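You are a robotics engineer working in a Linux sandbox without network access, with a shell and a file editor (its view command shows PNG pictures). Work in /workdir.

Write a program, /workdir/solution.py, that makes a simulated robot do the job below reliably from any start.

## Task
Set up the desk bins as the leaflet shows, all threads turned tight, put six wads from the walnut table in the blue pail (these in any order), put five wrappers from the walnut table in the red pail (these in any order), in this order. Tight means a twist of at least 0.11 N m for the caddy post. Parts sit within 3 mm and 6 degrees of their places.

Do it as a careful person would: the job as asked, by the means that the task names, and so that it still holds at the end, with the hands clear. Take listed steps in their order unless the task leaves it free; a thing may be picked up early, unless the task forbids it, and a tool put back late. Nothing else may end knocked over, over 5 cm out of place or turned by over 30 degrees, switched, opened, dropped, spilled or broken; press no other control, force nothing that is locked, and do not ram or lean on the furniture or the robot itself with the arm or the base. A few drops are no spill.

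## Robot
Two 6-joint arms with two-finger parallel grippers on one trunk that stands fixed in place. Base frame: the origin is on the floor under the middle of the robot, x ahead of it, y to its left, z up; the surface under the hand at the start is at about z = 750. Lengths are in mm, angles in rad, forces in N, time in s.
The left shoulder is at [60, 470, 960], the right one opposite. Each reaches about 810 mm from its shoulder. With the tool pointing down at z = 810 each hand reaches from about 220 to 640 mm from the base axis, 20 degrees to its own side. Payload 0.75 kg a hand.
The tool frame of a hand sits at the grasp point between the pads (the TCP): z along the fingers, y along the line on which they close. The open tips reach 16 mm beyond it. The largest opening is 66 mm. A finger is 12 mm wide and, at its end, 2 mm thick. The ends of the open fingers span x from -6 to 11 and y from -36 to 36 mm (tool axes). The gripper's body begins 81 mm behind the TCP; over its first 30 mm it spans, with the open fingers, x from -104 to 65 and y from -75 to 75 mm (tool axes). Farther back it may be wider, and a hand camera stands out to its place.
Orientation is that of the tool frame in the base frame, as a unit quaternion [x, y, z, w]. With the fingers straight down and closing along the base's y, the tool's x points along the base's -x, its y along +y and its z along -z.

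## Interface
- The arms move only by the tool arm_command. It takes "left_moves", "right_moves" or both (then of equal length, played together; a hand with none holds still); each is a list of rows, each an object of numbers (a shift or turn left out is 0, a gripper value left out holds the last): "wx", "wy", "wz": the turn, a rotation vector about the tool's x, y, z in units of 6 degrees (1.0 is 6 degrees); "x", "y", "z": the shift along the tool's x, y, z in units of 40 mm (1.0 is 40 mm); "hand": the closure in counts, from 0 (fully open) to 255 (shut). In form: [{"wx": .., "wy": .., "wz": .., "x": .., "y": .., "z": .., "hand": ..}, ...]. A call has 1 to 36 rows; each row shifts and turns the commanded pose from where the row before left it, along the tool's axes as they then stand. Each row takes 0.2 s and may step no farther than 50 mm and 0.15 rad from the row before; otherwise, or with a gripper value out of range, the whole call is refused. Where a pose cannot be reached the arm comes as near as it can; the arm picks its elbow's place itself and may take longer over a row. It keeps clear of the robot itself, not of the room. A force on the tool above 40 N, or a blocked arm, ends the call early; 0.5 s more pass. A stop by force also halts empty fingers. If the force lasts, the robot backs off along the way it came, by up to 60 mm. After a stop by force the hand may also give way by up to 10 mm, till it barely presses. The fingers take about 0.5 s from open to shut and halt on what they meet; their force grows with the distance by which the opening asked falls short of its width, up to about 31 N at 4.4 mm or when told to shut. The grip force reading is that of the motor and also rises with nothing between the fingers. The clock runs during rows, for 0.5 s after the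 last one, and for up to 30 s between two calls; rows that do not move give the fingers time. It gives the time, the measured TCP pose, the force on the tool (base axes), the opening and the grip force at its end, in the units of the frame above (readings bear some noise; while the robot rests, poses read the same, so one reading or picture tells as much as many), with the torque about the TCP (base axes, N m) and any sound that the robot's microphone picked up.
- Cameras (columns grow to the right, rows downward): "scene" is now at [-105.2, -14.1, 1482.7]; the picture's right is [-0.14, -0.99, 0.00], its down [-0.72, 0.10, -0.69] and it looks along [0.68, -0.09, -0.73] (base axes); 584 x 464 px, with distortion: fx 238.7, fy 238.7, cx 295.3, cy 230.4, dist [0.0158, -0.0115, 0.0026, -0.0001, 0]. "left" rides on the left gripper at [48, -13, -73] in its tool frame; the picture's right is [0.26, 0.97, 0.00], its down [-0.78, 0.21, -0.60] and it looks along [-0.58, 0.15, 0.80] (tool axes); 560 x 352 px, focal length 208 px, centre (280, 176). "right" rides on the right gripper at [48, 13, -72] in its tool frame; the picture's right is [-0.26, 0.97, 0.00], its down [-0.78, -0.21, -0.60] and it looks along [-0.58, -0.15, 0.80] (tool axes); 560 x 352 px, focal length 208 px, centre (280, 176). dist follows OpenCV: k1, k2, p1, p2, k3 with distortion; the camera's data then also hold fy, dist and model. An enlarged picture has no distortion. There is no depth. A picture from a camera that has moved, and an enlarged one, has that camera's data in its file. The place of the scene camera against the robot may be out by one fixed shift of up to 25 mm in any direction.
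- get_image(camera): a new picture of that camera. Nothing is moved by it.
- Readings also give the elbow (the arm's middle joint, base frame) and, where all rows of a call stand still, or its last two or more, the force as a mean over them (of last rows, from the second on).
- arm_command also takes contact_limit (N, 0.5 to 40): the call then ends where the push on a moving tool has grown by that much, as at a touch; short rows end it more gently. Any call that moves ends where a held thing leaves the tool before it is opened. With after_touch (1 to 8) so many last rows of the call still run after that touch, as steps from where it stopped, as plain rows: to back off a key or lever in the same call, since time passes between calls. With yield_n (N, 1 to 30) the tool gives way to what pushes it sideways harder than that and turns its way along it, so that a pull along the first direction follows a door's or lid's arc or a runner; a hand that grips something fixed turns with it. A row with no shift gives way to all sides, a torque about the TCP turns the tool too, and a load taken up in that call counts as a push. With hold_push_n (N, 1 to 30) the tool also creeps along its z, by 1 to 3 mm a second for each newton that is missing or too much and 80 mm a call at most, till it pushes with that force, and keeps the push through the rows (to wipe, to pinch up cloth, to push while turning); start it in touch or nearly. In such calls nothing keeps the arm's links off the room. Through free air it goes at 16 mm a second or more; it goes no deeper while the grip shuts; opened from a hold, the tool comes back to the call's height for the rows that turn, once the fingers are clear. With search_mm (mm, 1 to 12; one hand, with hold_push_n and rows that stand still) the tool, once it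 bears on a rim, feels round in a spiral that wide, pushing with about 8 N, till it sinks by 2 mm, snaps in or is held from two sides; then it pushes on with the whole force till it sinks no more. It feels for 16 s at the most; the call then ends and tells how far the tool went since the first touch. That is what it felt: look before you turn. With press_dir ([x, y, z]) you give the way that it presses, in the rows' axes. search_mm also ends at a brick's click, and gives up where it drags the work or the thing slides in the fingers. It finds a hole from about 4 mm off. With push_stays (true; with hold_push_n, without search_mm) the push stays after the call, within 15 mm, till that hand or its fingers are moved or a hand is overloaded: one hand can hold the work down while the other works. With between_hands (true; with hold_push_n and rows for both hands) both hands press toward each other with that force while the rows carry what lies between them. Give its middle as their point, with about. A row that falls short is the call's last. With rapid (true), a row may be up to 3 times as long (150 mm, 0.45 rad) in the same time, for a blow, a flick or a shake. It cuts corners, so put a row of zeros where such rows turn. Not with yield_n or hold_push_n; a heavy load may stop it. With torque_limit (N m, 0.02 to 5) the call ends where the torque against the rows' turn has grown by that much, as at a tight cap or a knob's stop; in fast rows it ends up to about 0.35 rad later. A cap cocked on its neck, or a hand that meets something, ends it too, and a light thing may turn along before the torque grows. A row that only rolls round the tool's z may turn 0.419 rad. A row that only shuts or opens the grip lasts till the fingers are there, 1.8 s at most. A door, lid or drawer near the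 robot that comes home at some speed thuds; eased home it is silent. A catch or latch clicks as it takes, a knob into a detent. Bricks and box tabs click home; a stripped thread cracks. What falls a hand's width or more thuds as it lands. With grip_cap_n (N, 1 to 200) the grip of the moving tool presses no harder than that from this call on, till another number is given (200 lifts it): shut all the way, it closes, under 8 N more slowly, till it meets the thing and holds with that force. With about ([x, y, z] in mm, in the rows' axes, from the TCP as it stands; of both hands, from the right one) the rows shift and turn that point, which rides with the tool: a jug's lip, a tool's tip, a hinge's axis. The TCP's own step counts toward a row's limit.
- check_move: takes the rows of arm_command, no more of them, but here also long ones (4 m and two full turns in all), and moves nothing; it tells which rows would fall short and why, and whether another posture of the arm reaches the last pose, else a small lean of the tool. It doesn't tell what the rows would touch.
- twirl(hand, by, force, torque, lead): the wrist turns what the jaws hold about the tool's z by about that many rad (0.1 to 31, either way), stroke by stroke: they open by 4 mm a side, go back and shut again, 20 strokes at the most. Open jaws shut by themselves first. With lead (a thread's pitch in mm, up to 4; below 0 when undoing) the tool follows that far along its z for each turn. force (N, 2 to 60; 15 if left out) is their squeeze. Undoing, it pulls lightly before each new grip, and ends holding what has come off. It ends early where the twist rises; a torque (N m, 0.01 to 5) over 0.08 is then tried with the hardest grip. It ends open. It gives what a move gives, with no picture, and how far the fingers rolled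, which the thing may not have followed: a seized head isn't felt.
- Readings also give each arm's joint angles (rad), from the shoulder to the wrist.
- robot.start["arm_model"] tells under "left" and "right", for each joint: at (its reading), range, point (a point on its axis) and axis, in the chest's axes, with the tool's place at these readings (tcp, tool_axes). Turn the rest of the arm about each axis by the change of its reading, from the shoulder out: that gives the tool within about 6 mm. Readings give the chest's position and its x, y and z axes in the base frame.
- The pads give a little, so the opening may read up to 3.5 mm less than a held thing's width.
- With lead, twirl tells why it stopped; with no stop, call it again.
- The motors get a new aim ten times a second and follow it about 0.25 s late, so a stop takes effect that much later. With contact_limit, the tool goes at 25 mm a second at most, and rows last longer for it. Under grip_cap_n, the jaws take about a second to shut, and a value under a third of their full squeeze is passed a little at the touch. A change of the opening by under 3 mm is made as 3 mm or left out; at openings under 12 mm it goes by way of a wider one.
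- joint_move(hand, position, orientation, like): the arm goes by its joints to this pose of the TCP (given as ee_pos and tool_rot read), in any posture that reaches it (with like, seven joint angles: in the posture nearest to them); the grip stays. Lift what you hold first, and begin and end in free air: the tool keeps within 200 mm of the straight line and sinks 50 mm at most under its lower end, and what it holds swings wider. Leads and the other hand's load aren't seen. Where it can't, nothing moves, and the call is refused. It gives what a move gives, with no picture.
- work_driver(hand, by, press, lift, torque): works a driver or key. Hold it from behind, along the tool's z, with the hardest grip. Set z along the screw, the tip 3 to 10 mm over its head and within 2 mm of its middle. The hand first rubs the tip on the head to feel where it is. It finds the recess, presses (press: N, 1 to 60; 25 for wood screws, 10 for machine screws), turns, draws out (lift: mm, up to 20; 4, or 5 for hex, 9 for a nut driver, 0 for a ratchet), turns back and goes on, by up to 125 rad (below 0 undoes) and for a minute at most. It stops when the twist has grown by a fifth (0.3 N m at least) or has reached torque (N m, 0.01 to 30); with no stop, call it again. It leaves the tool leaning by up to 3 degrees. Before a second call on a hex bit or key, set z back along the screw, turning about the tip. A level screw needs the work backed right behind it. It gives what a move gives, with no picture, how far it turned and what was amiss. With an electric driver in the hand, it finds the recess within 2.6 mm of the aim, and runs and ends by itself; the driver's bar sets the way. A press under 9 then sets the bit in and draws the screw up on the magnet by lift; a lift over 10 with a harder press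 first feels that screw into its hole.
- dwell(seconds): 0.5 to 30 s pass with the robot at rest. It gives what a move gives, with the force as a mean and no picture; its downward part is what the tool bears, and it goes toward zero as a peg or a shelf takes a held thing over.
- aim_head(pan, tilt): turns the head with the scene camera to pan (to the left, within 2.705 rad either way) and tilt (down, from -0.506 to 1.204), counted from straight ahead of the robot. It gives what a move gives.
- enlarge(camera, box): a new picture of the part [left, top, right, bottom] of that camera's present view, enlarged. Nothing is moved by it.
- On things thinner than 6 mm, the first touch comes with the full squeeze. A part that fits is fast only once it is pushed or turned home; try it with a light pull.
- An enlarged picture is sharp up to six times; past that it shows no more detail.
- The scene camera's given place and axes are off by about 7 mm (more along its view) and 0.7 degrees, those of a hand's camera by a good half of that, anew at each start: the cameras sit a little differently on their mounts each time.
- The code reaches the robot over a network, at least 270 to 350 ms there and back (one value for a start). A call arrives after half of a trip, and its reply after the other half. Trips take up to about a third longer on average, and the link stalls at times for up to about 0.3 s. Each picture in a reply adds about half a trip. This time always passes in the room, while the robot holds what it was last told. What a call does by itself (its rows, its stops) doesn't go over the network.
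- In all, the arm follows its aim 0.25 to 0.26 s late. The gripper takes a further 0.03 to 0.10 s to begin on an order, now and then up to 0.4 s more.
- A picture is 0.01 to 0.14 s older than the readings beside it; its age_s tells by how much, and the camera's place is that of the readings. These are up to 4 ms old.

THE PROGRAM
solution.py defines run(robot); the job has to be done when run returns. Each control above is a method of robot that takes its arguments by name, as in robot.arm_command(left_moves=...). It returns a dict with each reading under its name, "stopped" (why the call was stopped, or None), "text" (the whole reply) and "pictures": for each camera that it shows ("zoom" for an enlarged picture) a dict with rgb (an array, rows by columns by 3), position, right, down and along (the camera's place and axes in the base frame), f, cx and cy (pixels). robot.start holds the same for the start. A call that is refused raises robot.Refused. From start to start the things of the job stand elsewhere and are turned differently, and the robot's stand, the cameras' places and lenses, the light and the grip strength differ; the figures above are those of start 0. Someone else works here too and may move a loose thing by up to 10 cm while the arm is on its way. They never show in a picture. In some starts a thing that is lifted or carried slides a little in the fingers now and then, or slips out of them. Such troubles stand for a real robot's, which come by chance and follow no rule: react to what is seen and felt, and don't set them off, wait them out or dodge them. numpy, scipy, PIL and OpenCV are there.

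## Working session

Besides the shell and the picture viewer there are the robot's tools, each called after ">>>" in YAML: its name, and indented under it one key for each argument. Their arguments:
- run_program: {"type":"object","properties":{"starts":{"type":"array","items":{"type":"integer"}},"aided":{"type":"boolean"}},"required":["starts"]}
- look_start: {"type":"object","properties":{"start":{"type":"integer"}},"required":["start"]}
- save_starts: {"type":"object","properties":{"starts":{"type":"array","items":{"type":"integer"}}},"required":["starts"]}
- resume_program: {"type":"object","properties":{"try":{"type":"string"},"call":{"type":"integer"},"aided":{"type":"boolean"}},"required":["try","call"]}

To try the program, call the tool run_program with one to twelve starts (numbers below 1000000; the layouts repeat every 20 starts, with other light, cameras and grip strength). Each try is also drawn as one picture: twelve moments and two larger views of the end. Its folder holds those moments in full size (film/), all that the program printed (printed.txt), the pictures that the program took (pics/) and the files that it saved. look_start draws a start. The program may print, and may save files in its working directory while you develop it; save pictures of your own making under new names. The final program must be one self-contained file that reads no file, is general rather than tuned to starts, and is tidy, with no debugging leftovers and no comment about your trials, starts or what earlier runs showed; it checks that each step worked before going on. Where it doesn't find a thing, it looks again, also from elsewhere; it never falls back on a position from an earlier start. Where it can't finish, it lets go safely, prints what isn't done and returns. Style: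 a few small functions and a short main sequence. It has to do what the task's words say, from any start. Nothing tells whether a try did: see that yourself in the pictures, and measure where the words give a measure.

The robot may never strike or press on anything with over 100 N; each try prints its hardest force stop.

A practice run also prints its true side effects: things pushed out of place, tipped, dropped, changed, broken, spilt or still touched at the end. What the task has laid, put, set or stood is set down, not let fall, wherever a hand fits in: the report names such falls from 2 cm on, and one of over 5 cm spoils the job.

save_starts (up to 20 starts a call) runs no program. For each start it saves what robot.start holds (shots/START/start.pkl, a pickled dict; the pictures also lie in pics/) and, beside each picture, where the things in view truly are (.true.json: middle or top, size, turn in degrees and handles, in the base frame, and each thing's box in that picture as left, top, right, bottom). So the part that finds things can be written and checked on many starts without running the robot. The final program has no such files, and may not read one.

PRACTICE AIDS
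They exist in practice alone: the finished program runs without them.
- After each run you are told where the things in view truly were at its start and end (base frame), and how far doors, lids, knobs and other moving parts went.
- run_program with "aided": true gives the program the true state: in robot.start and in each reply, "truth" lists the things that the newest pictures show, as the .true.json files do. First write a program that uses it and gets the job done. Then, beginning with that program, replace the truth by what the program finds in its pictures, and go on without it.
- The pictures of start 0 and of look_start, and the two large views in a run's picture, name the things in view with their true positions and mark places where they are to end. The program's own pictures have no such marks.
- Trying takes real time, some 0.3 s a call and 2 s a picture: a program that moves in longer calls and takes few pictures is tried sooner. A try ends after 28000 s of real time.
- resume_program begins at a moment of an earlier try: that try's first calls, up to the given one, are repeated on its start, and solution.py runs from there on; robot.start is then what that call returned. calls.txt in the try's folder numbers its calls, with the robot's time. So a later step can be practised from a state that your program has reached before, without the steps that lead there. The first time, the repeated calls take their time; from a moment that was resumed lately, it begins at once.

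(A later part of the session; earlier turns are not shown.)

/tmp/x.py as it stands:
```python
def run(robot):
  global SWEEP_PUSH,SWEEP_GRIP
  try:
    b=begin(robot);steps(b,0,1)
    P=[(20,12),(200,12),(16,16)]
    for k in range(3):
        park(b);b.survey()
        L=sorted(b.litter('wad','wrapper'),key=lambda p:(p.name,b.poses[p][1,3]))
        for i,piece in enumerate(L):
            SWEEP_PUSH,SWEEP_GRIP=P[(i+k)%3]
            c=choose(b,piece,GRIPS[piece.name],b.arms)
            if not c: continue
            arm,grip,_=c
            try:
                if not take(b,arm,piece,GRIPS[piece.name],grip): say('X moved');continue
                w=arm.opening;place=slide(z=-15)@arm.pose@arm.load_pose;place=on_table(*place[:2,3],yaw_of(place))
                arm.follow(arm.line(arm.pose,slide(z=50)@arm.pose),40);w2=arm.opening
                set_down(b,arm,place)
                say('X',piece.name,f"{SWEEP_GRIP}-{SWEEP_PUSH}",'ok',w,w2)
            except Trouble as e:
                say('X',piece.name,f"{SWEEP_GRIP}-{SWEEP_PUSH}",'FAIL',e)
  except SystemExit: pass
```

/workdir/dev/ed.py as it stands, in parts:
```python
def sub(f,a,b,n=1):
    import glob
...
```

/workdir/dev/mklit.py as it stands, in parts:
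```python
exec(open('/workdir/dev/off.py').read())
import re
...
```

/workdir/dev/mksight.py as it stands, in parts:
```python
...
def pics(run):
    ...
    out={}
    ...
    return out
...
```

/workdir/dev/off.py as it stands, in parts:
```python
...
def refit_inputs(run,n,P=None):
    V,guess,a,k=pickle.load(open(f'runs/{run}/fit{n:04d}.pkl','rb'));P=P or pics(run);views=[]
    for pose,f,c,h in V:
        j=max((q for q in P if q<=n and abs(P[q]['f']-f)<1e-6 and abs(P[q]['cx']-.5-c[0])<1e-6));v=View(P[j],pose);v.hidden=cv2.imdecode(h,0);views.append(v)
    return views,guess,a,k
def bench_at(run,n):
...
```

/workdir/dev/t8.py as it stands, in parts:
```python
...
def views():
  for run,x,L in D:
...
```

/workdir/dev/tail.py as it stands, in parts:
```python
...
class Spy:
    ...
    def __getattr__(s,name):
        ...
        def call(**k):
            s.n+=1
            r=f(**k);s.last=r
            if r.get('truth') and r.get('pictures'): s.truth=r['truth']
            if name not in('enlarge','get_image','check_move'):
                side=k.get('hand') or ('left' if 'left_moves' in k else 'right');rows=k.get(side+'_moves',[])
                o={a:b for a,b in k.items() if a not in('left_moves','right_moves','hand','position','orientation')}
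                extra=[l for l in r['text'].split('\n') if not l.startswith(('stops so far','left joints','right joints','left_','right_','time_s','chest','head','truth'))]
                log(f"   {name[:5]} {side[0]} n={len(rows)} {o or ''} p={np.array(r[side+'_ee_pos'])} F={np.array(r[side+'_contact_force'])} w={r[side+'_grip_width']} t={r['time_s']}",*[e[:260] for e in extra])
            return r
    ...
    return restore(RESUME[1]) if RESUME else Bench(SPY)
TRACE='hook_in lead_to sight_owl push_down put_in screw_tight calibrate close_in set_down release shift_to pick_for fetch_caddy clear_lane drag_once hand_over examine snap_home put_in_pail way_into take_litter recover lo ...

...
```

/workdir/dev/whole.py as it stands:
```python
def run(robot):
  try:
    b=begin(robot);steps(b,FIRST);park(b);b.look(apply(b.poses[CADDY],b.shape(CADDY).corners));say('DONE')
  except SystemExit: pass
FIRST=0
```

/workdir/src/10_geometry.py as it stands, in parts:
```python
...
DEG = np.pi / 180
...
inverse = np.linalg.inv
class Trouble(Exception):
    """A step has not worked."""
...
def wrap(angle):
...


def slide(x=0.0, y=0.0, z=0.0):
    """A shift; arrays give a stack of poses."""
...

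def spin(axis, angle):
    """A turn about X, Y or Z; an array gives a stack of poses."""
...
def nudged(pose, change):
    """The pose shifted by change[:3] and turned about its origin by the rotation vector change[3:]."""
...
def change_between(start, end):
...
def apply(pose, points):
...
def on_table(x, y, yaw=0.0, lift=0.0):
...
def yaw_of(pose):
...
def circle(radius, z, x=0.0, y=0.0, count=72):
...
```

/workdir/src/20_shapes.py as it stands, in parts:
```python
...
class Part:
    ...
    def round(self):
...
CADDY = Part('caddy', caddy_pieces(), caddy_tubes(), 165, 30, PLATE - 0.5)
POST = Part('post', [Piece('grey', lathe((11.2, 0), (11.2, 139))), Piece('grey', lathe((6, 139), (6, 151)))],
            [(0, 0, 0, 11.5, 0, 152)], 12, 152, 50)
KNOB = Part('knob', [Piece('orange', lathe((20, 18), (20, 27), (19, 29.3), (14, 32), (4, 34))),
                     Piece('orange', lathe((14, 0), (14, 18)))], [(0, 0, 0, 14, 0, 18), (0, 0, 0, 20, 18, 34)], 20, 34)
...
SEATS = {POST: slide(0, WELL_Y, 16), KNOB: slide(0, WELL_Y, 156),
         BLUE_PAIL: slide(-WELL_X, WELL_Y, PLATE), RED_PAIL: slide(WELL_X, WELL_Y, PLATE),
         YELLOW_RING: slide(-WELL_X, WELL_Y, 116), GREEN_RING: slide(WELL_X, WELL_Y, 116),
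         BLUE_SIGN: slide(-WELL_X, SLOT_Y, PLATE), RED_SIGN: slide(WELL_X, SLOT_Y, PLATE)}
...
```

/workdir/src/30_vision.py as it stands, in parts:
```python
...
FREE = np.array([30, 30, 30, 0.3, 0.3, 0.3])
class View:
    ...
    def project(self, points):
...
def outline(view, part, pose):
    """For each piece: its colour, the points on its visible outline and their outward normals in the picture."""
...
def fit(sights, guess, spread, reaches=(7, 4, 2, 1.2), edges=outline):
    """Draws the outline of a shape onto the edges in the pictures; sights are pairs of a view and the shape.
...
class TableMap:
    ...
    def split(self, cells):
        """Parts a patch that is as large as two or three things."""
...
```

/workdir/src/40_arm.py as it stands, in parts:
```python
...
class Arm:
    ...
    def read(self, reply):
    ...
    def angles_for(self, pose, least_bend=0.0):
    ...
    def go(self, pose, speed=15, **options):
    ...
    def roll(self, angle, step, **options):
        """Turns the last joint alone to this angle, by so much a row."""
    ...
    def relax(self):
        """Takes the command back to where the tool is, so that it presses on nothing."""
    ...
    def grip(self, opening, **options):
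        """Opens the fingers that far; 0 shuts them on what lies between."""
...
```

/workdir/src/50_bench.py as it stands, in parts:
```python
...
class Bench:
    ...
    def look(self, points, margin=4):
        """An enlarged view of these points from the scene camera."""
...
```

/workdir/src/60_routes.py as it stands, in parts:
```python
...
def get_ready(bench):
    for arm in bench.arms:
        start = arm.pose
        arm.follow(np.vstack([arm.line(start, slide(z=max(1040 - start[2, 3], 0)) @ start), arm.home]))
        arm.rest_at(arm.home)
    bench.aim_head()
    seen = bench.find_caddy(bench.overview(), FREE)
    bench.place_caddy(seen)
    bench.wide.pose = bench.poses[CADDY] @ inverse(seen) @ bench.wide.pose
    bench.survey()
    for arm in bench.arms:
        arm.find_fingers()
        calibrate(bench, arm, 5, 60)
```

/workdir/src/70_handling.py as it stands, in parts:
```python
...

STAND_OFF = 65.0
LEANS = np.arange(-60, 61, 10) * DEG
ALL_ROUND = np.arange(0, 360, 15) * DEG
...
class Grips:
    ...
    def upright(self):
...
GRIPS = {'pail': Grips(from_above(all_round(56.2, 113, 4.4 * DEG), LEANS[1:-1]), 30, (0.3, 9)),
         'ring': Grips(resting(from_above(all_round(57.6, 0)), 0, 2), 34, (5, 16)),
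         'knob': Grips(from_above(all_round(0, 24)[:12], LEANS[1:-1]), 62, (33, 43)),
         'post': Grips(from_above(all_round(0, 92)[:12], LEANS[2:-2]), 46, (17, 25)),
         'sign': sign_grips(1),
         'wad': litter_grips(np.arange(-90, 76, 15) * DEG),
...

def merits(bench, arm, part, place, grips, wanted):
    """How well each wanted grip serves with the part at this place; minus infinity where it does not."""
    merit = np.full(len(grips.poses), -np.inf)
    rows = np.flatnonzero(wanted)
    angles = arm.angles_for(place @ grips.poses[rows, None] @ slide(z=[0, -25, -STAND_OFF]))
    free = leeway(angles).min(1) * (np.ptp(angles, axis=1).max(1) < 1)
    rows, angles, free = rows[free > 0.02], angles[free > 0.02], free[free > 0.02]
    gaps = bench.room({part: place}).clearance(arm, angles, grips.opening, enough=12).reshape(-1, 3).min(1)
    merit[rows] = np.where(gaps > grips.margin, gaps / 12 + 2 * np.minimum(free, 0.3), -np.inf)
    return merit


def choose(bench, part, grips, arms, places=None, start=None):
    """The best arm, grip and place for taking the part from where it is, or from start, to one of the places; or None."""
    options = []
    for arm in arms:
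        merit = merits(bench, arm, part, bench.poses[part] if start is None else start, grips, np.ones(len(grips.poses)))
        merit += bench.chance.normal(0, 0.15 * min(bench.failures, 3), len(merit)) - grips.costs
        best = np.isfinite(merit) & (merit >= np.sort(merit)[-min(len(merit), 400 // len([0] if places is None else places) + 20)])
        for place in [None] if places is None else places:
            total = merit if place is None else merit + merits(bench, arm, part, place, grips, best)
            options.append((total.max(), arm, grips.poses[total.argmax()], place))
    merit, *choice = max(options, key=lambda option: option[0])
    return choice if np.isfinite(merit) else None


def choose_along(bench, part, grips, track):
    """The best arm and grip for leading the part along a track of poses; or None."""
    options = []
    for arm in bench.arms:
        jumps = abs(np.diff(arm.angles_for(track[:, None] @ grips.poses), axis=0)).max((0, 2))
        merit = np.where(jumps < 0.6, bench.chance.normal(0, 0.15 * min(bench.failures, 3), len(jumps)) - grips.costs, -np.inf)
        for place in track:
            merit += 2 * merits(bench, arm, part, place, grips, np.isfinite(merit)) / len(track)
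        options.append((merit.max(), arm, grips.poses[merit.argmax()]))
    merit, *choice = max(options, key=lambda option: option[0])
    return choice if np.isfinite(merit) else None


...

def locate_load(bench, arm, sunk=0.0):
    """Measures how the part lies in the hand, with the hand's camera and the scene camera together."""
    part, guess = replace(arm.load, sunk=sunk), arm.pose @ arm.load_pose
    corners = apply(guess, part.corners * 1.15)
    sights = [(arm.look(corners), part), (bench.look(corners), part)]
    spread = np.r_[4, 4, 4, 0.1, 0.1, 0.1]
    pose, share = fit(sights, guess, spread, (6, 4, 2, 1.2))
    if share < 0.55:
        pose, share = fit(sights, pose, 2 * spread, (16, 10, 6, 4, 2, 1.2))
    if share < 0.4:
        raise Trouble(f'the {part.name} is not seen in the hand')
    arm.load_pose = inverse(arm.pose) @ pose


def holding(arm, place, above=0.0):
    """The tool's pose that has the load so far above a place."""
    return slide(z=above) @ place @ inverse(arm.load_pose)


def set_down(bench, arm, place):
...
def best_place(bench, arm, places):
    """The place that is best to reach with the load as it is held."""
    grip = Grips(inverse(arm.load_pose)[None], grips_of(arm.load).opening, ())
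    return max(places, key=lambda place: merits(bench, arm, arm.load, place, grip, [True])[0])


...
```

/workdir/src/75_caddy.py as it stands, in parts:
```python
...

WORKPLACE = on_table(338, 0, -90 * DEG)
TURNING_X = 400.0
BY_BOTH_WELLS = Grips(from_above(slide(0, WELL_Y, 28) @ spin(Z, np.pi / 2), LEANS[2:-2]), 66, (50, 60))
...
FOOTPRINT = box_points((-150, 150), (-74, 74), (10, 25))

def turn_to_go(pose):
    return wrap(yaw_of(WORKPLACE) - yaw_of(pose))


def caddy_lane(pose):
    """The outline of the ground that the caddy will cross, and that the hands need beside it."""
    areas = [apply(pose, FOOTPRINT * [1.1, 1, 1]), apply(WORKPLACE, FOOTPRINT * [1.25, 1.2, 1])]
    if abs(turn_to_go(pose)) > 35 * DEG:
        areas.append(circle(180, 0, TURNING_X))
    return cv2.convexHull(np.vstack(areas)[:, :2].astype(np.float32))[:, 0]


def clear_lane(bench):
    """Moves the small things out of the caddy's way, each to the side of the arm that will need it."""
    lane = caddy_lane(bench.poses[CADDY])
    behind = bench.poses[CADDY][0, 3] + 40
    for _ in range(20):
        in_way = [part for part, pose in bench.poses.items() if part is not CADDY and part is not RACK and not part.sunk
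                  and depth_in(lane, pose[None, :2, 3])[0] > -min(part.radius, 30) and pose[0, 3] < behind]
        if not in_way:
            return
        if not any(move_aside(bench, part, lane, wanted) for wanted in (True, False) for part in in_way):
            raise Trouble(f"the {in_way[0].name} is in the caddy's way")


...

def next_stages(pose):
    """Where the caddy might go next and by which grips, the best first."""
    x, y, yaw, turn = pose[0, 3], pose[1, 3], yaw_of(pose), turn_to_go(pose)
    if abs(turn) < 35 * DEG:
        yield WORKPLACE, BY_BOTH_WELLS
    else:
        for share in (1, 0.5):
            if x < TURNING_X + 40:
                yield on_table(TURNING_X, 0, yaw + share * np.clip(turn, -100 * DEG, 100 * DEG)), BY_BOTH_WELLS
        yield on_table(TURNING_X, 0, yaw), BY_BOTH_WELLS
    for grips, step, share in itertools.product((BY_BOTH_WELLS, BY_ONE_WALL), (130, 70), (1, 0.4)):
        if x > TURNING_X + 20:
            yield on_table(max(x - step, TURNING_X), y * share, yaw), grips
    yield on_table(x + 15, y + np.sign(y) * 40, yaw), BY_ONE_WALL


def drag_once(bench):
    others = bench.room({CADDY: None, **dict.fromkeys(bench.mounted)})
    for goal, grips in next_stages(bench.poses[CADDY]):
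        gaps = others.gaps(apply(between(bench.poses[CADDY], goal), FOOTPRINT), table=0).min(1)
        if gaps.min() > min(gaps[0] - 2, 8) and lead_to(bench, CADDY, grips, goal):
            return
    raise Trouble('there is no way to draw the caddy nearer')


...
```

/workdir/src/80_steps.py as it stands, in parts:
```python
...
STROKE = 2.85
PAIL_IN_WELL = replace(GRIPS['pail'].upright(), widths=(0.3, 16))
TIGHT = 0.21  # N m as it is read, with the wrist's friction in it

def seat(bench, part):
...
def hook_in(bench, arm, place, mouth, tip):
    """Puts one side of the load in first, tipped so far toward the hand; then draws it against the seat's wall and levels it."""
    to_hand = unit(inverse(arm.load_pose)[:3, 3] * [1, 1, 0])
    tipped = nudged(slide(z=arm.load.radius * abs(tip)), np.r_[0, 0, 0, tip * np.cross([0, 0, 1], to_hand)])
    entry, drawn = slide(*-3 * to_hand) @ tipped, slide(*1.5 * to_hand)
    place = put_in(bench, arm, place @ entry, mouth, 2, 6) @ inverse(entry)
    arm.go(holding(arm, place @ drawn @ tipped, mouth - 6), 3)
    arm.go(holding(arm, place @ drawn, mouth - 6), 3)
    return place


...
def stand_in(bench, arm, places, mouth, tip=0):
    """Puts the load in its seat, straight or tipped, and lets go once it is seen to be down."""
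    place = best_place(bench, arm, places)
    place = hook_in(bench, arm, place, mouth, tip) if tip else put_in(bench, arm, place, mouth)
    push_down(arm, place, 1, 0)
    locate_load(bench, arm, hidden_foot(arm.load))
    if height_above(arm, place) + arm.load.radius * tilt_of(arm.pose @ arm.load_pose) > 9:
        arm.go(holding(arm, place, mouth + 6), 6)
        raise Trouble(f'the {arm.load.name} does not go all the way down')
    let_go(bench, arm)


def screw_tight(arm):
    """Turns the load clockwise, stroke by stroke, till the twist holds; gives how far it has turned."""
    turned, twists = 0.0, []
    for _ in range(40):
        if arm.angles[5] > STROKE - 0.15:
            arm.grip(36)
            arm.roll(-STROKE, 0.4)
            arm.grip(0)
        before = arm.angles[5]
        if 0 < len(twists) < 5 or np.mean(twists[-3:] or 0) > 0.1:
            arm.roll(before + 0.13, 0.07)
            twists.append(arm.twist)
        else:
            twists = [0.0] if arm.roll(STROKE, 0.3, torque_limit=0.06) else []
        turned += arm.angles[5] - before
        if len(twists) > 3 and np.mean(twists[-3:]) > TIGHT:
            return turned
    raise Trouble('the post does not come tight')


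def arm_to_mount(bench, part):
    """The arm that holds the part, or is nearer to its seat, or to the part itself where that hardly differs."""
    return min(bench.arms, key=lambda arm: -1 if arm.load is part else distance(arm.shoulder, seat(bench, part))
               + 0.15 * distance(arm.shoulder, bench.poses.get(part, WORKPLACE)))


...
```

```bash
cd /workdir; cat > /tmp/t.py <<'E'
exec(open('/workdir/dev/off.py').read())
import re
for part in (KNOB,POST):
  for run in sorted(os.listdir('runs')):
    if not (run[:3] in('049','052') or run[:3]<'034' and run[:3]>'024') or not os.path.exists(f'runs/{run}/trace.txt'): continue
    ns=sorted({int(m) for m in re.findall(rf'\[(\d+)\]\s+fit {part.name} <',open(f'runs/{run}/trace.txt').read())})
    ns=[n for n in ns if os.path.exists(f'runs/{run}/fit{n:04d}_1.jpg') and os.path.exists(f'runs/{run}/fit{n:04d}.pkl')]
    if not ns: continue
    P=pics(run)
    for n in ns[:3]:
        try: views,guess,a,k=refit_inputs(run,n,P)
        except Exception as e: print(run,n,'x');continue
        out=[]
        for s in (.1,.01,.003,1e-5):
            pose,share=fit([(v,replace(part,sunk=0)) for v in views],guess,np.r_[4,4,4,s,s,s],(6,4,2,1.2))
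            d=change_between(guess,pose);out.append(f'{d[:3].round(1)} t{np.linalg.norm(d[3:])/DEG:.1f} {share:.2f}')
        print(part.name,run[:3]+run[9:],n,' | '.join(out))
E
python3 /tmp/t.py
```

```text
knob 04932 244 [3.1 0.2 1.7] t2.6 0.85 | [2.6 0.6 1.5] t0.8 0.83 | [2.4 0.8 1.4] t0.1 0.85 | [2.4 0.9 1.4] t0.0 0.85
knob 04933 245 [ 2.2 -1.5 -3. ] t3.5 0.80 | [ 1.5 -1.4 -2.8] t0.7 0.73 | [ 1.4 -1.5 -2.8] t0.1 0.72 | [ 1.4 -1.5 -2.9] t0.0 0.70
knob 04934 250 [7.4 2.8 1.1] t17.4 0.52 | [ 0.1 -0.  -0.2] t0.3 0.44 | [ 0.1  0.  -0.1] t0.0 0.47 | [ 0.   0.  -0.1] t0.0 0.48
knob 04935 305 [-0.9  1.   0.5] t0.9 0.84 | [-0.8  0.8  0.5] t0.3 0.92 | [-0.8  0.8  0.5] t0.1 0.91 | [-0.8  0.8  0.5] t0.0 0.93
knob 05237 196 [ 1.4 -2.  -5.2] t12.2 0.74 | [ 4.1 -1.9 -7. ] t0.2 0.65 | [ 4. -2. -7.] t0.0 0.65 | [ 4.  -2.  -6.9] t0.0 0.65
knob 05237 218 [-2.6 -3.5 -0.1] t11.3 0.54 | [-0.  -0.3 -0.1] t0.4 0.47 | [-0.1 -0.  -0. ] t0.0 0.48 | [-0.  -0.1 -0.1] t0.0 0.47
knob 05237 242 [-0.2 -0.2 -0.5] t0.5 0.29 | [-0.2 -0.3 -0.5] t0.1 0.28 | [-0.2 -0.4 -0.5] t0.0 0.27 | [-0.2 -0.4 -0.5] t0.0 0.27
knob 05238 307 [-1.1 -2.  -2.5] t4.5 0.78 | [-0.6 -2.3 -2.7] t0.2 0.84 | [-0.5 -2.3 -2.8] t0.0 0.81 | [-0.5 -2.3 -2.8] t0.0 0.80
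post 04932 197 [ 2.3  1.1 -3.5] t4.8 0.63 | [ 0.6  0.7 -1. ] t0.3 0.84 | [ 0.7  0.7 -1.2] t0.2 0.89 | [ 1.3  0.5 -1.2] t0.0 0.82
post 04933 198 [ 0.5 -2.5 -1. ] t0.9 0.63 | [-0.2 -2.6 -1.1] t0.8 0.65 | [-1.1 -2.4 -1.3] t0.5 0.69 | [-2.  -1.4 -1.3] t0.0 0.44
post 04934 201 [ 0.3 -0.8 -0.6] t1.6 0.68 | [-0.2 -0.9 -0.1] t0.9 0.74 | [-0.9 -0.5  0.1] t0.4 0.77 | [-3.8 -0.6 -0.9] t0.0 0.65
post 04935 233 [ 1.2 -0.5 -2.5] t1.4 0.75 | [ 1.  -0.6 -2.4] t1.1 0.76 | [-2.1 -0.5 -2.7] t0.3 0.73 | [-3.2 -0.2 -2.9] t0.0 0.69
post 05237 144 [ 1.4  0.6 -2.9] t0.4 0.74 | [ 1.1  0.5 -2.9] t0.2 0.74 | [ 0.8  0.6 -2.9] t0.1 0.74 | [ 0.   0.6 -3.1] t0.0 0.71
post 05238 254 [-1.5 -1.1 -1.4] t3.1 0.57 | [-0.2 -0.9 -2.7] t1.2 0.42 | [ 0.3 -0.9 -3.4] t0.0 0.45 | [ 0.2 -0.9 -3.4] t0.0 0.47
```

```bash
cd /workdir; python3 dev/pic.py 049_start32:f244 049_start33:f245 049_start34:f250 049_start35:f305 052_start38:f307 4 W=300; W=330 python3 dev/pic.py 049_start32:f244 049_start33:f245 049_start34:f250 049_start35:f305 052_start38:f307 052_start37:f196 4
```

```text
Traceback (most recent call last):
  File "/workdir/dev/pic.py", line 6, in <module>
    if ':' not in a: cols=int(a);continue
                          ~~~^^^
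ValueError: invalid literal for int() with base 10: 'W=300'
```

View /tmp/m.png

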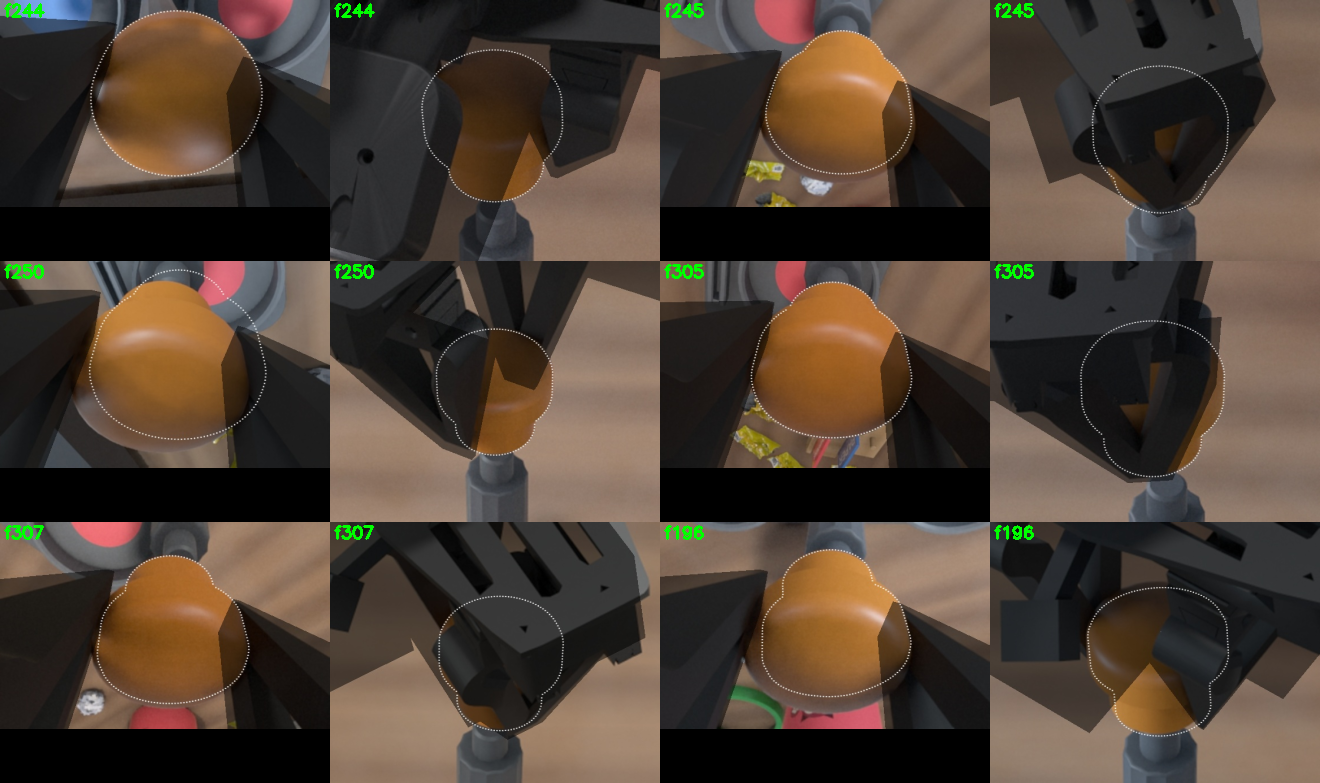

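```bash
cd /workdir; cat > /tmp/t.py <<'E'
exec(open('/workdir/dev/off.py').read())
import re
ANY=replace(KNOB,pieces=[replace(p,colour='any') for p in KNOB.pieces])
ims=[]
for run,n,st in (('049_start32',244,0),('049_start33',245,0),('049_start34',250,0),('049_start35',305,0),('052_start38',307,0),('052_start37',196,0)):
    P=pics(run);views,guess,a,k=refit_inputs(run,n,P)
    S=sorted(int(f[5:-4]) for f in os.listdir('runs/'+run) if f.startswith('state'));b=bench_at(run,min(s for s in S if s>n))
    v=views[0]
    arm=min(b.arms,key=lambda a:-1 if a.side in [l.split()[3] for l in open(f'runs/{run}/trace.txt') if 'pick_for knob' in l and 0] else 0)
    side=[l.split()[5] for l in open(f'runs/{run}/trace.txt') if '> pick_for knob' in l][0];arm=getattr(b,side)
    tool=v.pose@inverse(nudged(arm.mount,arm.error[11:]))
    lp=inverse(tool)@guess;c=apply(lp,[0,0,24]);out=[f'{run} {side} centre in tool {c.round(1)}']
    # work in the tool frame
    v.pose=inverse(tool)@v.pose;g=slide(y=-c[1])@lp
    for part in (KNOB,ANY):
      for spread in (np.r_[4,1e-3,4,1e-5,1e-5,1e-5],np.r_[4,4,4,1e-5,1e-5,1e-5],np.r_[4,1e-3,4,1e-5,.1,1e-5]):
        pose,share=fit([(v,part)],g,spread,(3,2,1.2,1.2))
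        d=change_between(g,pose);out.append(f'{(apply(pose,[0,0,24])).round(1)} t{np.linalg.norm(d[3:])/DEG:.1f} {share:.2f}')
        if part is ANY and spread[1]==4:
            im=(255*(np.clip(v.rgb[:,:,::-1],0,255)/255.)**.7).astype(np.uint8);im[v.hidden>0]//=2
            for _,Q,_ in outline(v,part,pose):
                for u in v.project(apply(pose,Q)): cv2.circle(im,tuple(int(round(q*16)) for q in u),12,(255,255,255),-1,cv2.LINE_AA,4)
            ims.append(cv2.resize(im,(420,264)))
    print(out[0]);print('   ',' | '.join(out[1:4]));print('   ',' | '.join(out[4:]))
cv2.imwrite('/tmp/m2.png',np.vstack([np.hstack(ims[:3]),np.hstack(ims[3:])]))
E
python3 /tmp/t.py
```

```text
049_start32 left centre in tool [-0.8  1.4 -1.1]
    [ 1.3 -0.  -2. ] t0.0 0.83 | [ 1.3 -0.2 -2. ] t0.0 0.82 | [ 1.3 -0.  -2.1] t1.2 0.80
    [ 1.4 -0.  -2.2] t0.0 0.95 | [ 1.4 -0.2 -2.1] t0.0 0.95 | [ 1.4 -0.  -2.2] t0.4 0.95
049_start33 left centre in tool [ 0.7  0.9 -0.3]
    [ 1.2  0.  -2. ] t0.0 0.49 | [-0.7  1.9  2.9] t0.0 0.73 | [ 1.1  0.  -1.9] t0.5 0.50
    [ 1.6  0.  -3.5] t0.0 0.94 | [ 1.1  0.9 -2.9] t0.0 0.93 | [ 1.6  0.  -3.3] t0.8 0.92
049_start34 left centre in tool [-0.   3.5  3.1]
    [-2.6 -0.   5.5] t0.0 0.43 | [-2.2  2.3  4.9] t0.0 0.50 | [-2.7 -0.   6.2] t3.1 0.47
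    [-0.6 -0.  -0.8] t0.0 0.71 | [-0.6 -0.2 -0.7] t0.0 0.74 | [-0.3 -0.  -0.5] t3.5 0.71
049_start35 left centre in tool [-0.6  1.1 -1.1]
    [ 0.   0.  -1.4] t0.0 0.94 | [ 0.1  0.1 -1.5] t0.0 0.90 | [ 0.1  0.  -1.4] t0.8 0.96
    [ 0.4  0.  -2.5] t0.0 0.99 | [ 0.3  0.2 -2.3] t0.0 1.00 | [ 0.4  0.  -2.4] t0.7 0.97
052_start38 left centre in tool [-0.7  2.1 -2.8]
    [-1.8  0.  -0.4] t0.0 0.88 | [-2.   0.6  0.2] t0.0 0.85 | [-1.8  0.  -0.5] t0.3 0.86
    [-1.2  0.  -2.2] t0.0 1.02 | [-1.2  0.3 -2.1] t0.0 1.01 | [-1.1  0.  -2.2] t0.5 1.02
052_start37 left centre in tool [ 0.5  0.9 -0.4]
    [-1.6  0.   6. ] t0.0 0.49 | [-2.5  1.5  7. ] t0.0 0.86 | [-1.7  0.   7.1] t3.7 0.57
    [ 0.8  0.  -3.1] t0.0 0.96 | [ 0.7  0.2 -3. ] t0.0 0.97 | [ 0.8  0.  -3. ] t0.4 0.96
```

View /tmp/m2.png

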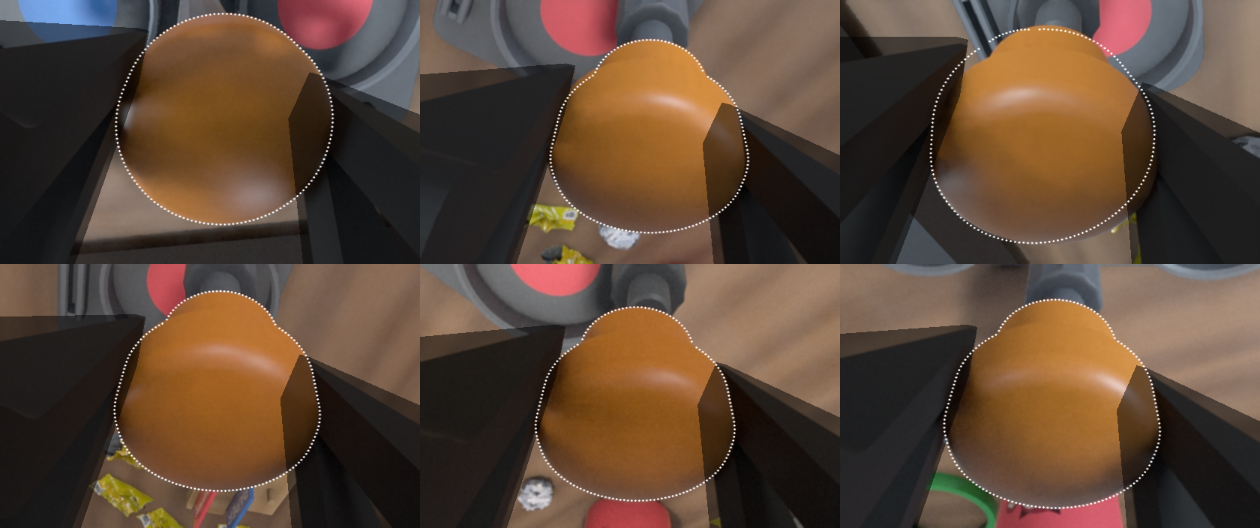

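```bash
cd /workdir; cat > /tmp/e.py <<'E'
import sys;sys.path.insert(0,'dev')
from ed import sub
# in-hand fit
s=open('src/70_handling.py').read()
a=s.index('def locate_load');b=s.index('def holding')
s=s[:a]+'''def locate_load(bench, arm, sunk=0.0):
    """Measures how the part lies in the hand, with the hand's camera and the scene camera together."""
    part, guess = replace(arm.load, sunk=sunk), arm.pose @ arm.load_pose
    corners = apply(guess, part.corners * 1.2)
    if arm.load is KNOB:  # the hand hides it from the scene camera, and its gloss washes out its colour
        sights = [(arm.look(corners), replace(part, pieces=[replace(piece, colour='any') for piece in part.pieces]))]
    else:
        sights = [(arm.look(corners), part), (bench.look(corners), part)]
    pose, share = fit(sights, guess, IN_HAND, (4, 3, 2, 1.2))
    for swivel in SWIVELS if share < 0.8 else ():
        other, better = fit(sights, arm.pose @ spin(Y, swivel) @ arm.load_pose, FREE, (12, 8, 4, 2, 1.2))
        if better > share + 0.1:
            pose, share = other, better - 0.08
    if share < 0.4:
        raise Trouble(f'the {part.name} is not seen in the hand')
    arm.load_pose = inverse(arm.pose) @ pose


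'''+s[b:]
open('src/70_handling.py','w').write(s)
sub('70',"STAND_OFF = 65.0\n","STAND_OFF, HEADROOM = 65.0, 40.0  # room for the hand to draw back where it takes a thing, and where it puts it\nIN_HAND = np.array([4, 4, 4, 0.006, 0.006, 0.006])\nSWIVELS = np.array([0, -12, 12, -25, 25]) * DEG\n")
sub('70',"def merits(bench, arm, part, place, grips, wanted):","def merits(bench, arm, part, place, grips, wanted, room=HEADROOM):")
sub('70',"slide(z=[0, -25, -STAND_OFF]))","slide(z=[0, -25, -room]))")
sub('70',"grips, np.ones(len(grips.poses)))","grips, np.ones(len(grips.poses)), STAND_OFF)")
sub('70',"merits(bench, arm, part, place, grips, np.isfinite(merit)) / len(track)","merits(bench, arm, part, place, grips, np.isfinite(merit), STAND_OFF) / len(track)")
sub('70',"""    return max(places, key=lambda place: merits(bench, arm, arm.load, place, grip, [True])[0])""",
"""    return max(places, key=lambda place: max(merits(bench, arm, arm.load, place, grip, [True])[0], -9)
               - 0.2 * abs(arm.angles_for(holding(arm, place)) - arm.angles).max())""")
# hook
sub('80',"entry, drawn = slide(*-3 * to_hand) @ tipped, slide(*1.5 * to_hand)","entry, drawn = slide(*-0.11 * arm.load.radius * to_hand) @ tipped, slide(*0.07 * arm.load.radius * to_hand)")
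sub('80',"""        arm.go(holding(arm, place, mouth + 6), 6)
        raise Trouble(f'the {arm.load.name} does not go all""","""        arm.go(holding(arm, place, mouth + 16), 6)
        raise Trouble(f'the {arm.load.name} does not go all""")
# workplace
sub('75',"WORKPLACE = on_table(338, 0, -90 * DEG)\nTURNING_X = 400.0","WORK_X, WORK_YAW, TURNING_X = 338.0, -90 * DEG, 400.0")
sub('75',"""def turn_to_go(pose):
    return wrap(yaw_of(WORKPLACE) - yaw_of(pose))


def caddy_lane(pose):""",'''def workplace(bench):
    """The caddy's place: as far to the right of the middle as the right hand needs to stand upright over the post."""
    places = on_table(WORK_X, np.arange(0, -61, -5), WORK_YAW)
    elbow = bench.right.angles_for(places @ SEATS[POST] @ GRIPS['post'].upright().poses[0] @ slide(z=-HEADROOM))[:, 2]
    return places[np.argmax(np.minimum(elbow, 0.62))]


def turn_to_go(pose):
    return wrap(WORK_YAW - yaw_of(pose))


def caddy_lane(pose, goal):''')
sub('75',"apply(WORKPLACE, FOOTPRINT * [1.25, 1.2, 1])","apply(goal, FOOTPRINT * [1.25, 1.2, 1])")
sub('75',"caddy_lane(bench.poses[CADDY])","caddy_lane(bench.poses[CADDY], workplace(bench))")
sub('75',"def next_stages(pose):","def next_stages(pose, goal):")
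sub('75',"yield WORKPLACE, BY_BOTH_WELLS","yield goal, BY_BOTH_WELLS")
sub('75',"next_stages(bench.poses[CADDY]):","next_stages(bench.poses[CADDY], workplace(bench)):")
sub('75',"""        pose = bench.poses[CADDY]
        if abs(pose[0, 3] - WORKPLACE[0, 3]) < 9 and abs(pose[1, 3]) < 15 and abs(turn_to_go(pose)) < 5 * DEG:""",
"""        if (abs(change_between(bench.poses[CADDY], workplace(bench))) < [9, 12, 1, 1, 1, 5 * DEG]).all():""")
sub('80',"bench.poses.get(part, WORKPLACE)","bench.poses.get(part, seat(bench, part))")
# post
s=open('src/80_steps.py').read()
a=s.index('def screw_tight');b=s.index('def arm_to_mount')
s=s[:a]+'''def shift_grip(arm):
    arm.grip(36)
    arm.roll(-STROKE, 0.4)
    arm.grip(0)


def holds_twist(arm, twist):
    """Turns on in small steps while it bears down, so that the caddy stays; tells whether the twist rises that far."""
    arm.go(slide(z=-1) @ arm.pose, 4, push=8)
    twists = []
    while len(twists) < 30 and not (len(twists) > 2 and min(twists[-2:]) > twist):
        arm.roll(arm.aim[5] + 0.04, 0.04)
        twists.append(arm.twist)
    arm.relax()
    return min(twists[-2:]) > twist


def screw_tight(arm):
    """Turns the load clockwise, stroke by stroke, till the twist is well above that of the wrist's own friction."""
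    friction = []
    for _ in range(20):
        if not arm.roll(STROKE, 0.3, torque_limit=0.06):
            friction.append(arm.twist)
        else:
            if arm.angles[5] > STROKE - 1.3:
                shift_grip(arm)
            if holds_twist(arm, np.median(friction or 0.1) + TIGHT):
                return
        if arm.angles[5] > STROKE - 0.5:
            shift_grip(arm)
    raise Trouble('the post does not come tight')


'''+s[b:]
open('src/80_steps.py','w').write(s)
sub('80',"TIGHT = 0.21  # N m as it is read, with the wrist's friction in it","TIGHT = 0.5  # N m")
E
python3 /tmp/e.py; sed -i "s/w={r\[side+'_grip_width'\]} t=/w={r[side+'_grip_width']} T={r[side+'_wrist_torque'][2]} t=/; s/screw_tight calibrate/screw_tight holds_twist calibrate/" dev/tail.py; python3 dev/build.py dev/whole.py; grep -n WORKPLACE src/* dev/mock.py dev/m1.py; sed "s/steps(b,FIRST)/steps(b,FIRST,12)/" dev/whole.py > /tmp/x.py; python3 dev/build.py /tmp/x.py
```

```text
(no output)
```

>>> run_program:
  starts: [36,37,38,39]
  aided: true

```text
start 36: the program ran to its end; ended at 1156 s after 690 calls; force stops 0; side effects: none; picture: runs/055_start36/film.png
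truly, at the start (base frame, mm): bin caddy middle [578.0, -4.0, 765.0], turned -92.0 degrees; blue pail middle [613.0, 228.0, 810.0], turned -84.0 degrees; blue sign middle [339.0, -352.0, 779.0], turned -93.0 degrees; red pail middle [612.0, -289.0, 810.0], turned -5.0 degrees; red sign middle [304.0, -350.0, 779.0], turned -93.0 degrees; caddy post middle [374.0, -353.0, 834.0], turned 87.0 degrees; carrying knob middle [460.0, 440.0, 767.0], turned 117.0 degrees; yellow pail ring middle [780.0, 423.0, 758.0], turned -106.0 degrees; green pail ring middle [595.0, -478.0, 758.0], turned -75.0 degrees; wad middle [332.0, 330.0, 761.0], turned 63.0 degrees; wad middle [346.0, -442.0, 763.0], turned 155.0 degrees; wad middle [396.0, 112.0, 763.0], turned -31.0 degrees; wad middle [337.0, -55.0, 762.0], turned -136.0 degrees; wad middle [318.0, 238.0, 762.0], turned -4.0 degrees; wad middle [330.0, 24.0, 763.0], turned -64.0 degrees; wrapper middle [360.0, -214.0, 759.0], turned 109.0 degrees
truly, at the end (base frame, mm): bin caddy middle [346.0, -7.0, 765.0], turned -88.0 degrees; blue pail middle [357.0, 74.0, 818.0], turned -87.0 degrees; blue sign middle [338.0, -352.0, 779.0], turned -93.0 degrees; red pail middle [363.0, -87.0, 818.0], turned -87.0 degrees; red sign middle [303.0, -350.0, 779.0], turned -93.0 degrees; caddy post middle [360.0, -6.0, 842.0], turned -161.0 degrees; carrying knob middle [360.0, -6.0, 923.0], turned 89.0 degrees; yellow pail ring middle [357.0, 74.0, 874.0], turned -132.0 degrees; green pail ring middle [363.0, -87.0, 874.0], turned 15.0 degrees; wad middle [318.0, 402.0, 763.0], turned 72.0 degrees; blue pail top [357.0, 74.0, 762.0], turned -87.0 degrees; wad middle [261.0, 296.0, 762.0], turned 179.0 degrees; wad middle [389.0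, 296.0, 763.0], turned -29.0 degrees; wad middle [332.0, 330.0, 761.0], turned 63.0 degrees; wad middle [318.0, 238.0, 762.0], turned -4.0 degrees; wrapper middle [496.0, -349.0, 760.0], turned 7.0 degrees
[690] DONE

start 37: the program ran to its end; ended at 1229 s after 760 calls; force stops 2, the hardest at 40 N; side effects: bins blue ring is still touched; picture: runs/055_start37/film.png
truly, at the start (base frame, mm): bin caddy middle [499.0, 137.0, 765.0], turned -75.0 degrees; blue pail middle [595.0, 381.0, 810.0], turned -86.0 degrees; blue sign middle [477.0, -308.0, 779.0], turned -101.0 degrees; red pail middle [595.0, -105.0, 810.0], turned -90.0 degrees; red sign middle [442.0, -302.0, 779.0], turned -101.0 degrees; caddy post middle [511.0, -315.0, 834.0], turned 79.0 degrees; carrying knob middle [439.0, 533.0, 767.0], turned 95.0 degrees; yellow pail ring middle [553.0, 656.0, 758.0], turned 162.0 degrees; green pail ring middle [620.0, -258.0, 758.0], turned -91.0 degrees; wad middle [735.0, 432.0, 761.0], turned -47.0 degrees; wad middle [478.0, -402.0, 763.0], turned -172.0 degrees; wad middle [422.0, -160.0, 762.0], turned 4.0 degrees; wad middle [376.0, -280.0, 763.0], turned 178.0 degrees; wad middle [558.0, 518.0, 762.0], turned 61.0 degrees; wad middle [360.0, 429.0, 763.0], turned -124.0 degrees; wrapper middle [442.0, 411.0, 760.0], turned -102.0 degrees
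truly, at the end (base frame, mm): bin caddy middle [312.0, 106.0, 765.0], turned -82.0 degrees; blue pail middle [318.0, 187.0, 818.0], turned -82.0 degrees; blue sign middle [475.0, -309.0, 779.0], turned -102.0 degrees; red pail middle [338.0, 28.0, 818.0], turned -84.0 degrees; red sign middle [441.0, -302.0, 779.0], turned -102.0 degrees; caddy post middle [326.0, 108.0, 842.0], turned -67.0 degrees; carrying knob middle [326.0, 108.0, 923.0], turned -10.0 degrees; yellow pail ring middle [313.0, 184.0, 904.0], turned 49.0 degrees; green pail ring middle [620.0, -258.0, 758.0], turned -91.0 degrees; wad middle [492.0, -176.0, 762.0], turned 4.0 degrees; blue pail top [318.0, 187.0, 762.0], turned -82.0 degrees; wad middle [478.0, -402.0, 763.0], turned -172.0 degrees; wad middle [376.0, -280.0, 763.0], turned 178.0 degrees; wad middle [558.0, 518.0, 762.0], turned 61.0 degrees; wad middle [360.0, 429.0, 763.0], turned -124.0 degrees; wrapper middle [326.0, -351.0, 760.0], turned -83.0 degrees
[502] trouble mount_knob : the knob does not go into its place
[523] trouble mount_knob : the knob does not snap home
[543] trouble mount_knob : the knob does not snap home
[720] trouble lay_ring yellow ring : the yellow ring does not go all the way down
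[725] trouble lay_ring yellow ring : the left arm has no clear way
[730] trouble lay_ring yellow ring : the left arm has no clear way
[735] trouble lay_ring yellow ring : the left arm has no clear way
[740] trouble lay_ring yellow ring : the left arm has no clear way
[745] trouble lay_ring yellow ring : the left arm has no clear way
[750] trouble lay_ring yellow ring : the left arm has no clear way
[755] trouble lay_ring yellow ring : the left arm has no clear way
[760] FAILED attempt Trouble('the left arm has no clear way')

start 38: the program ran to its end; ended at 1216 s after 722 calls; force stops 0; side effects: none; picture: runs/055_start38/film.png
truly, at the start (base frame, mm): bin caddy middle [560.0, -64.0, 765.0], turned -92.0 degrees; blue pail middle [631.0, 233.0, 810.0], turned 83.0 degrees; blue sign middle [445.0, -480.0, 779.0], turned -77.0 degrees; red pail middle [595.0, -305.0, 810.0], turned -90.0 degrees; red sign middle [411.0, -488.0, 779.0], turned -77.0 degrees; caddy post middle [479.0, -472.0, 834.0], turned 103.0 degrees; carrying knob middle [519.0, 252.0, 767.0], turned -67.0 degrees; yellow pail ring middle [620.0, 456.0, 758.0], turned 49.0 degrees; green pail ring middle [597.0, -489.0, 758.0], turned -82.0 degrees; wad middle [426.0, 99.0, 763.0], turned -164.0 degrees; wad middle [433.0, -66.0, 763.0], turned 93.0 degrees; wad middle [362.0, 340.0, 762.0], turned 39.0 degrees; wad middle [283.0, -421.0, 762.0], turned -67.0 degrees; wad middle [298.0, 70.0, 761.0], turned 0.0 degrees; wad middle [481.0, -327.0, 763.0], turned 105.0 degrees; wrapper middle [512.0, 158.0, 760.0], turned 11.0 degrees
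truly, at the end (base frame, mm): bin caddy middle [330.0, -1.0, 765.0], turned -91.0 degrees; blue pail middle [345.0, 80.0, 818.0], turned -91.0 degrees; blue sign middle [443.0, -480.0, 779.0], turned -77.0 degrees; red pail middle [342.0, -83.0, 818.0], turned -93.0 degrees; red sign middle [409.0, -488.0, 779.0], turned -77.0 degrees; caddy post middle [344.0, -1.0, 842.0], turned 177.0 degrees; carrying knob middle [344.0, -1.0, 923.0], turned -128.0 degrees; yellow pail ring middle [345.0, 80.0, 874.0], turned -44.0 degrees; green pail ring middle [342.0, -83.0, 874.0], turned -24.0 degrees; wad middle [305.0, 290.0, 761.0], turned 0.0 degrees; blue pail top [345.0, 80.0, 762.0], turned -91.0 degrees; wad middle [323.0, 395.0, 763.0], turned -74.0 degrees; wad middle [390.0, 266.0, 763.0], turned -88.0 degrees; wad middle [283.0, -421.0, 762.0], turned -67.0 degrees; wad middle [362.0, 340.0, 762.0], turned 39.0 degrees; wad middle [481.0, -327.0, 763.0], turned 105.0 degrees
[722] DONE

start 39: the program ran to its end; ended at 1706 s after 982 calls; force stops 0; side effects: none; picture: runs/055_start39/film.png
truly, at the start (base frame, mm): bin caddy middle [549.0, -165.0, 765.0], turned -93.0 degrees; blue pail middle [634.0, 78.0, 810.0], turned -163.0 degrees; blue sign middle [445.0, -542.0, 779.0], turned -100.0 degrees; red pail middle [667.0, -406.0, 810.0], turned -78.0 degrees; red sign middle [411.0, -536.0, 779.0], turned -100.0 degrees; caddy post middle [480.0, -548.0, 834.0], turned 80.0 degrees; carrying knob middle [311.0, 253.0, 767.0], turned 12.0 degrees; yellow pail ring middle [720.0, 292.0, 758.0], turned -65.0 degrees; green pail ring middle [664.0, -601.0, 758.0], turned -129.0 degrees; wad middle [353.0, -372.0, 762.0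], turned 125.0 degrees; wad middle [346.0, -266.0, 763.0], turned -19.0 degrees; wad middle [337.0, -587.0, 763.0], turned -158.0 degrees; wad middle [490.0, 124.0, 762.0], turned -113.0 degrees; wad middle [415.0, -152.0, 763.0], turned -15.0 degrees; wad middle [545.0, 405.0, 761.0], turned -171.0 degrees; wrapper middle [348.0, -488.0, 760.0], turned 87.0 degrees
truly, at the end (base frame, mm): bin caddy middle [351.0, -10.0, 765.0], turned -101.0 degrees; blue pail middle [379.0, 65.0, 818.0], turned -102.0 degrees; blue sign middle [444.0, -542.0, 779.0], turned -100.0 degrees; red pail middle [348.0, -91.0, 818.0], turned -102.0 degrees; red sign middle [410.0, -536.0, 779.0], turned -100.0 degrees; caddy post middle [365.0, -12.0, 842.0], turned -51.0 degrees; carrying knob middle [365.0, -12.0, 923.0], turned 91.0 degrees; yellow pail ring middle [379.0, 65.0, 874.0], turned -77.0 degrees; green pail ring middle [348.0, -91.0, 874.0], turned -19.0 degrees; wad middle [338.0, 340.0, 763.0], turned -104.0 degrees; blue pail top [379.0, 65.0, 762.0], turned -102.0 degrees; wad middle [400.0, 318.0, 762.0], turned -24.0 degrees; wad middle [294.0, -310.0, 763.0], turned -18.0 degrees; wad middle [545.0, 405.0, 761.0], turned -171.0 degrees; wrapper middle [436.0, -349.0, 760.0], turned -47.0 degrees; red pail top [348.0, -91.0, 762.0], turned -102.0 degrees
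[851] trouble owls_to_front 0.04 : the blue pail's owl does not come to the front
[982] DONE
```

```bash
cd /workdir; for s in 36 37 38 39; do echo "== $s"; awk '/> screw_tight/,/STEP snap/' runs/055_start$s/trace.txt | grep -a "arm_c\|holds_twist" | awk '/> holds/{printf "\n  HOLD(%s): ",$NF;next} /= holds/{printf " -> %s\n",$(NF-1);next} {match($0,/T=[-0-9.]+/);t=substr($0,RSTART+2,RLENGTH-2); if($0~/torque_limit/) printf "[%s%s] ",t,($0~/stopped/?"!":""); else if($0~/n=[12] /) printf "%s ",t; if($0~/crack|sound|heard/) printf "SND "}' | cut -c1-420 | head -14; echo; done
```

```text
== 36
[0.02] 0.04 -0.03 [0.05] 0.02 0.0 [0.0] 0.01 -0.01 [0.03] 0.0 0.0 [-0.14!] 
  HOLD(0.53): 0.2 0.21 0.24 0.22 0.21 0.25 0.28 0.3 0.34 0.35 0.38 0.41 0.34 -0.11  -> False
[-0.15!] 
  HOLD(0.53): -0.12  -> False
[-0.23!] -0.03 -0.07 
  HOLD(0.53): -0.08  -> False
[-0.1!] 
  HOLD(0.53): -0.14  -> False
[-0.19!] 
  HOLD(0.53): 0.24 0.21 0.31 0.29 0.28 0.35 0.3 0.35 0.44 0.45 0.45 0.38 0.37 -0.18  -> False
[-0.19!] 
  HOLD(0.53): -0.12  -> True
-0.14 -0.01 

== 37
[0.01] 0.01 0.03 [0.01] 0.01 0.05 [0.03] 0.0 0.0 [0.01] -0.01 -0.04 [-0.06!] 
  HOLD(0.51): 0.1 0.08 0.13 0.17 0.19 0.18 0.18 0.34 0.43 0.32 0.22 0.3 0.45 -0.14  -> False
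[-0.22!] 
  HOLD(0.51): -0.15  -> False
[-0.07!] 0.03 0.0 
  HOLD(0.51): -0.02  -> False
[0.0!] 
  HOLD(0.51): 0.0 0.02 0.21 0.38 0.34 0.37 0.35 0.3 0.29 0.09  -> False
[0.09!] 
  HOLD(0.51): 0.41 0.05  -> False
[-0.03!] -0.01 0.02 
  HOLD(0.51): 0.12  -> False
[-0.08!] 
  HOLD(0.51): 0.33 0.4 0.42 0.05  -> False

== 38
[0.06] 0.01 -0.03 [-0.03] -0.01 -0.05 [0.02] 0.02 -0.05 [0.04] -0.01 -0.01 [-0.15!] 
  HOLD(0.53): 0.11 0.15 0.19 0.24 0.22 0.19 0.26 0.27 0.33 0.33 0.33 0.31 0.3 -0.07  -> False
[-0.21!] 
  HOLD(0.53): 0.34 -0.16  -> False
[-0.18!] -0.05 -0.02 
  HOLD(0.53): -0.13  -> False
[-0.18!] 
  HOLD(0.53): -0.18  -> True
-0.13 0.02 

== 39
[-0.01] 0.0 -0.03 [0.04] -0.02 -0.03 [0.04] -0.04 -0.03 [0.01] -0.01 -0.06 [0.04!] 
  HOLD(0.53): 0.18 0.21 0.2 0.22 0.26 0.33 0.35 0.32 0.35 0.31 0.33 0.27 0.21 0.02  -> False
[-0.2!] 
  HOLD(0.53): -0.14  -> False
[-0.19!] 0.01 -0.01 
  HOLD(0.53): -0.15  -> False
[-0.12!] 
  HOLD(0.53): 0.32 -0.1  -> False
[-0.17!] 
  HOLD(0.53): 0.17 0.17 0.19 0.2 0.16 0.19 0.49 0.5 0.35 0.48 0.36 0.47 -0.11  -> False
[-0.14!] 
  HOLD(0.53): 0.39 -0.11  -> False
[-0.19!] 0.03 -0.02 
  HOLD(0.53): -0.21  -> False
```

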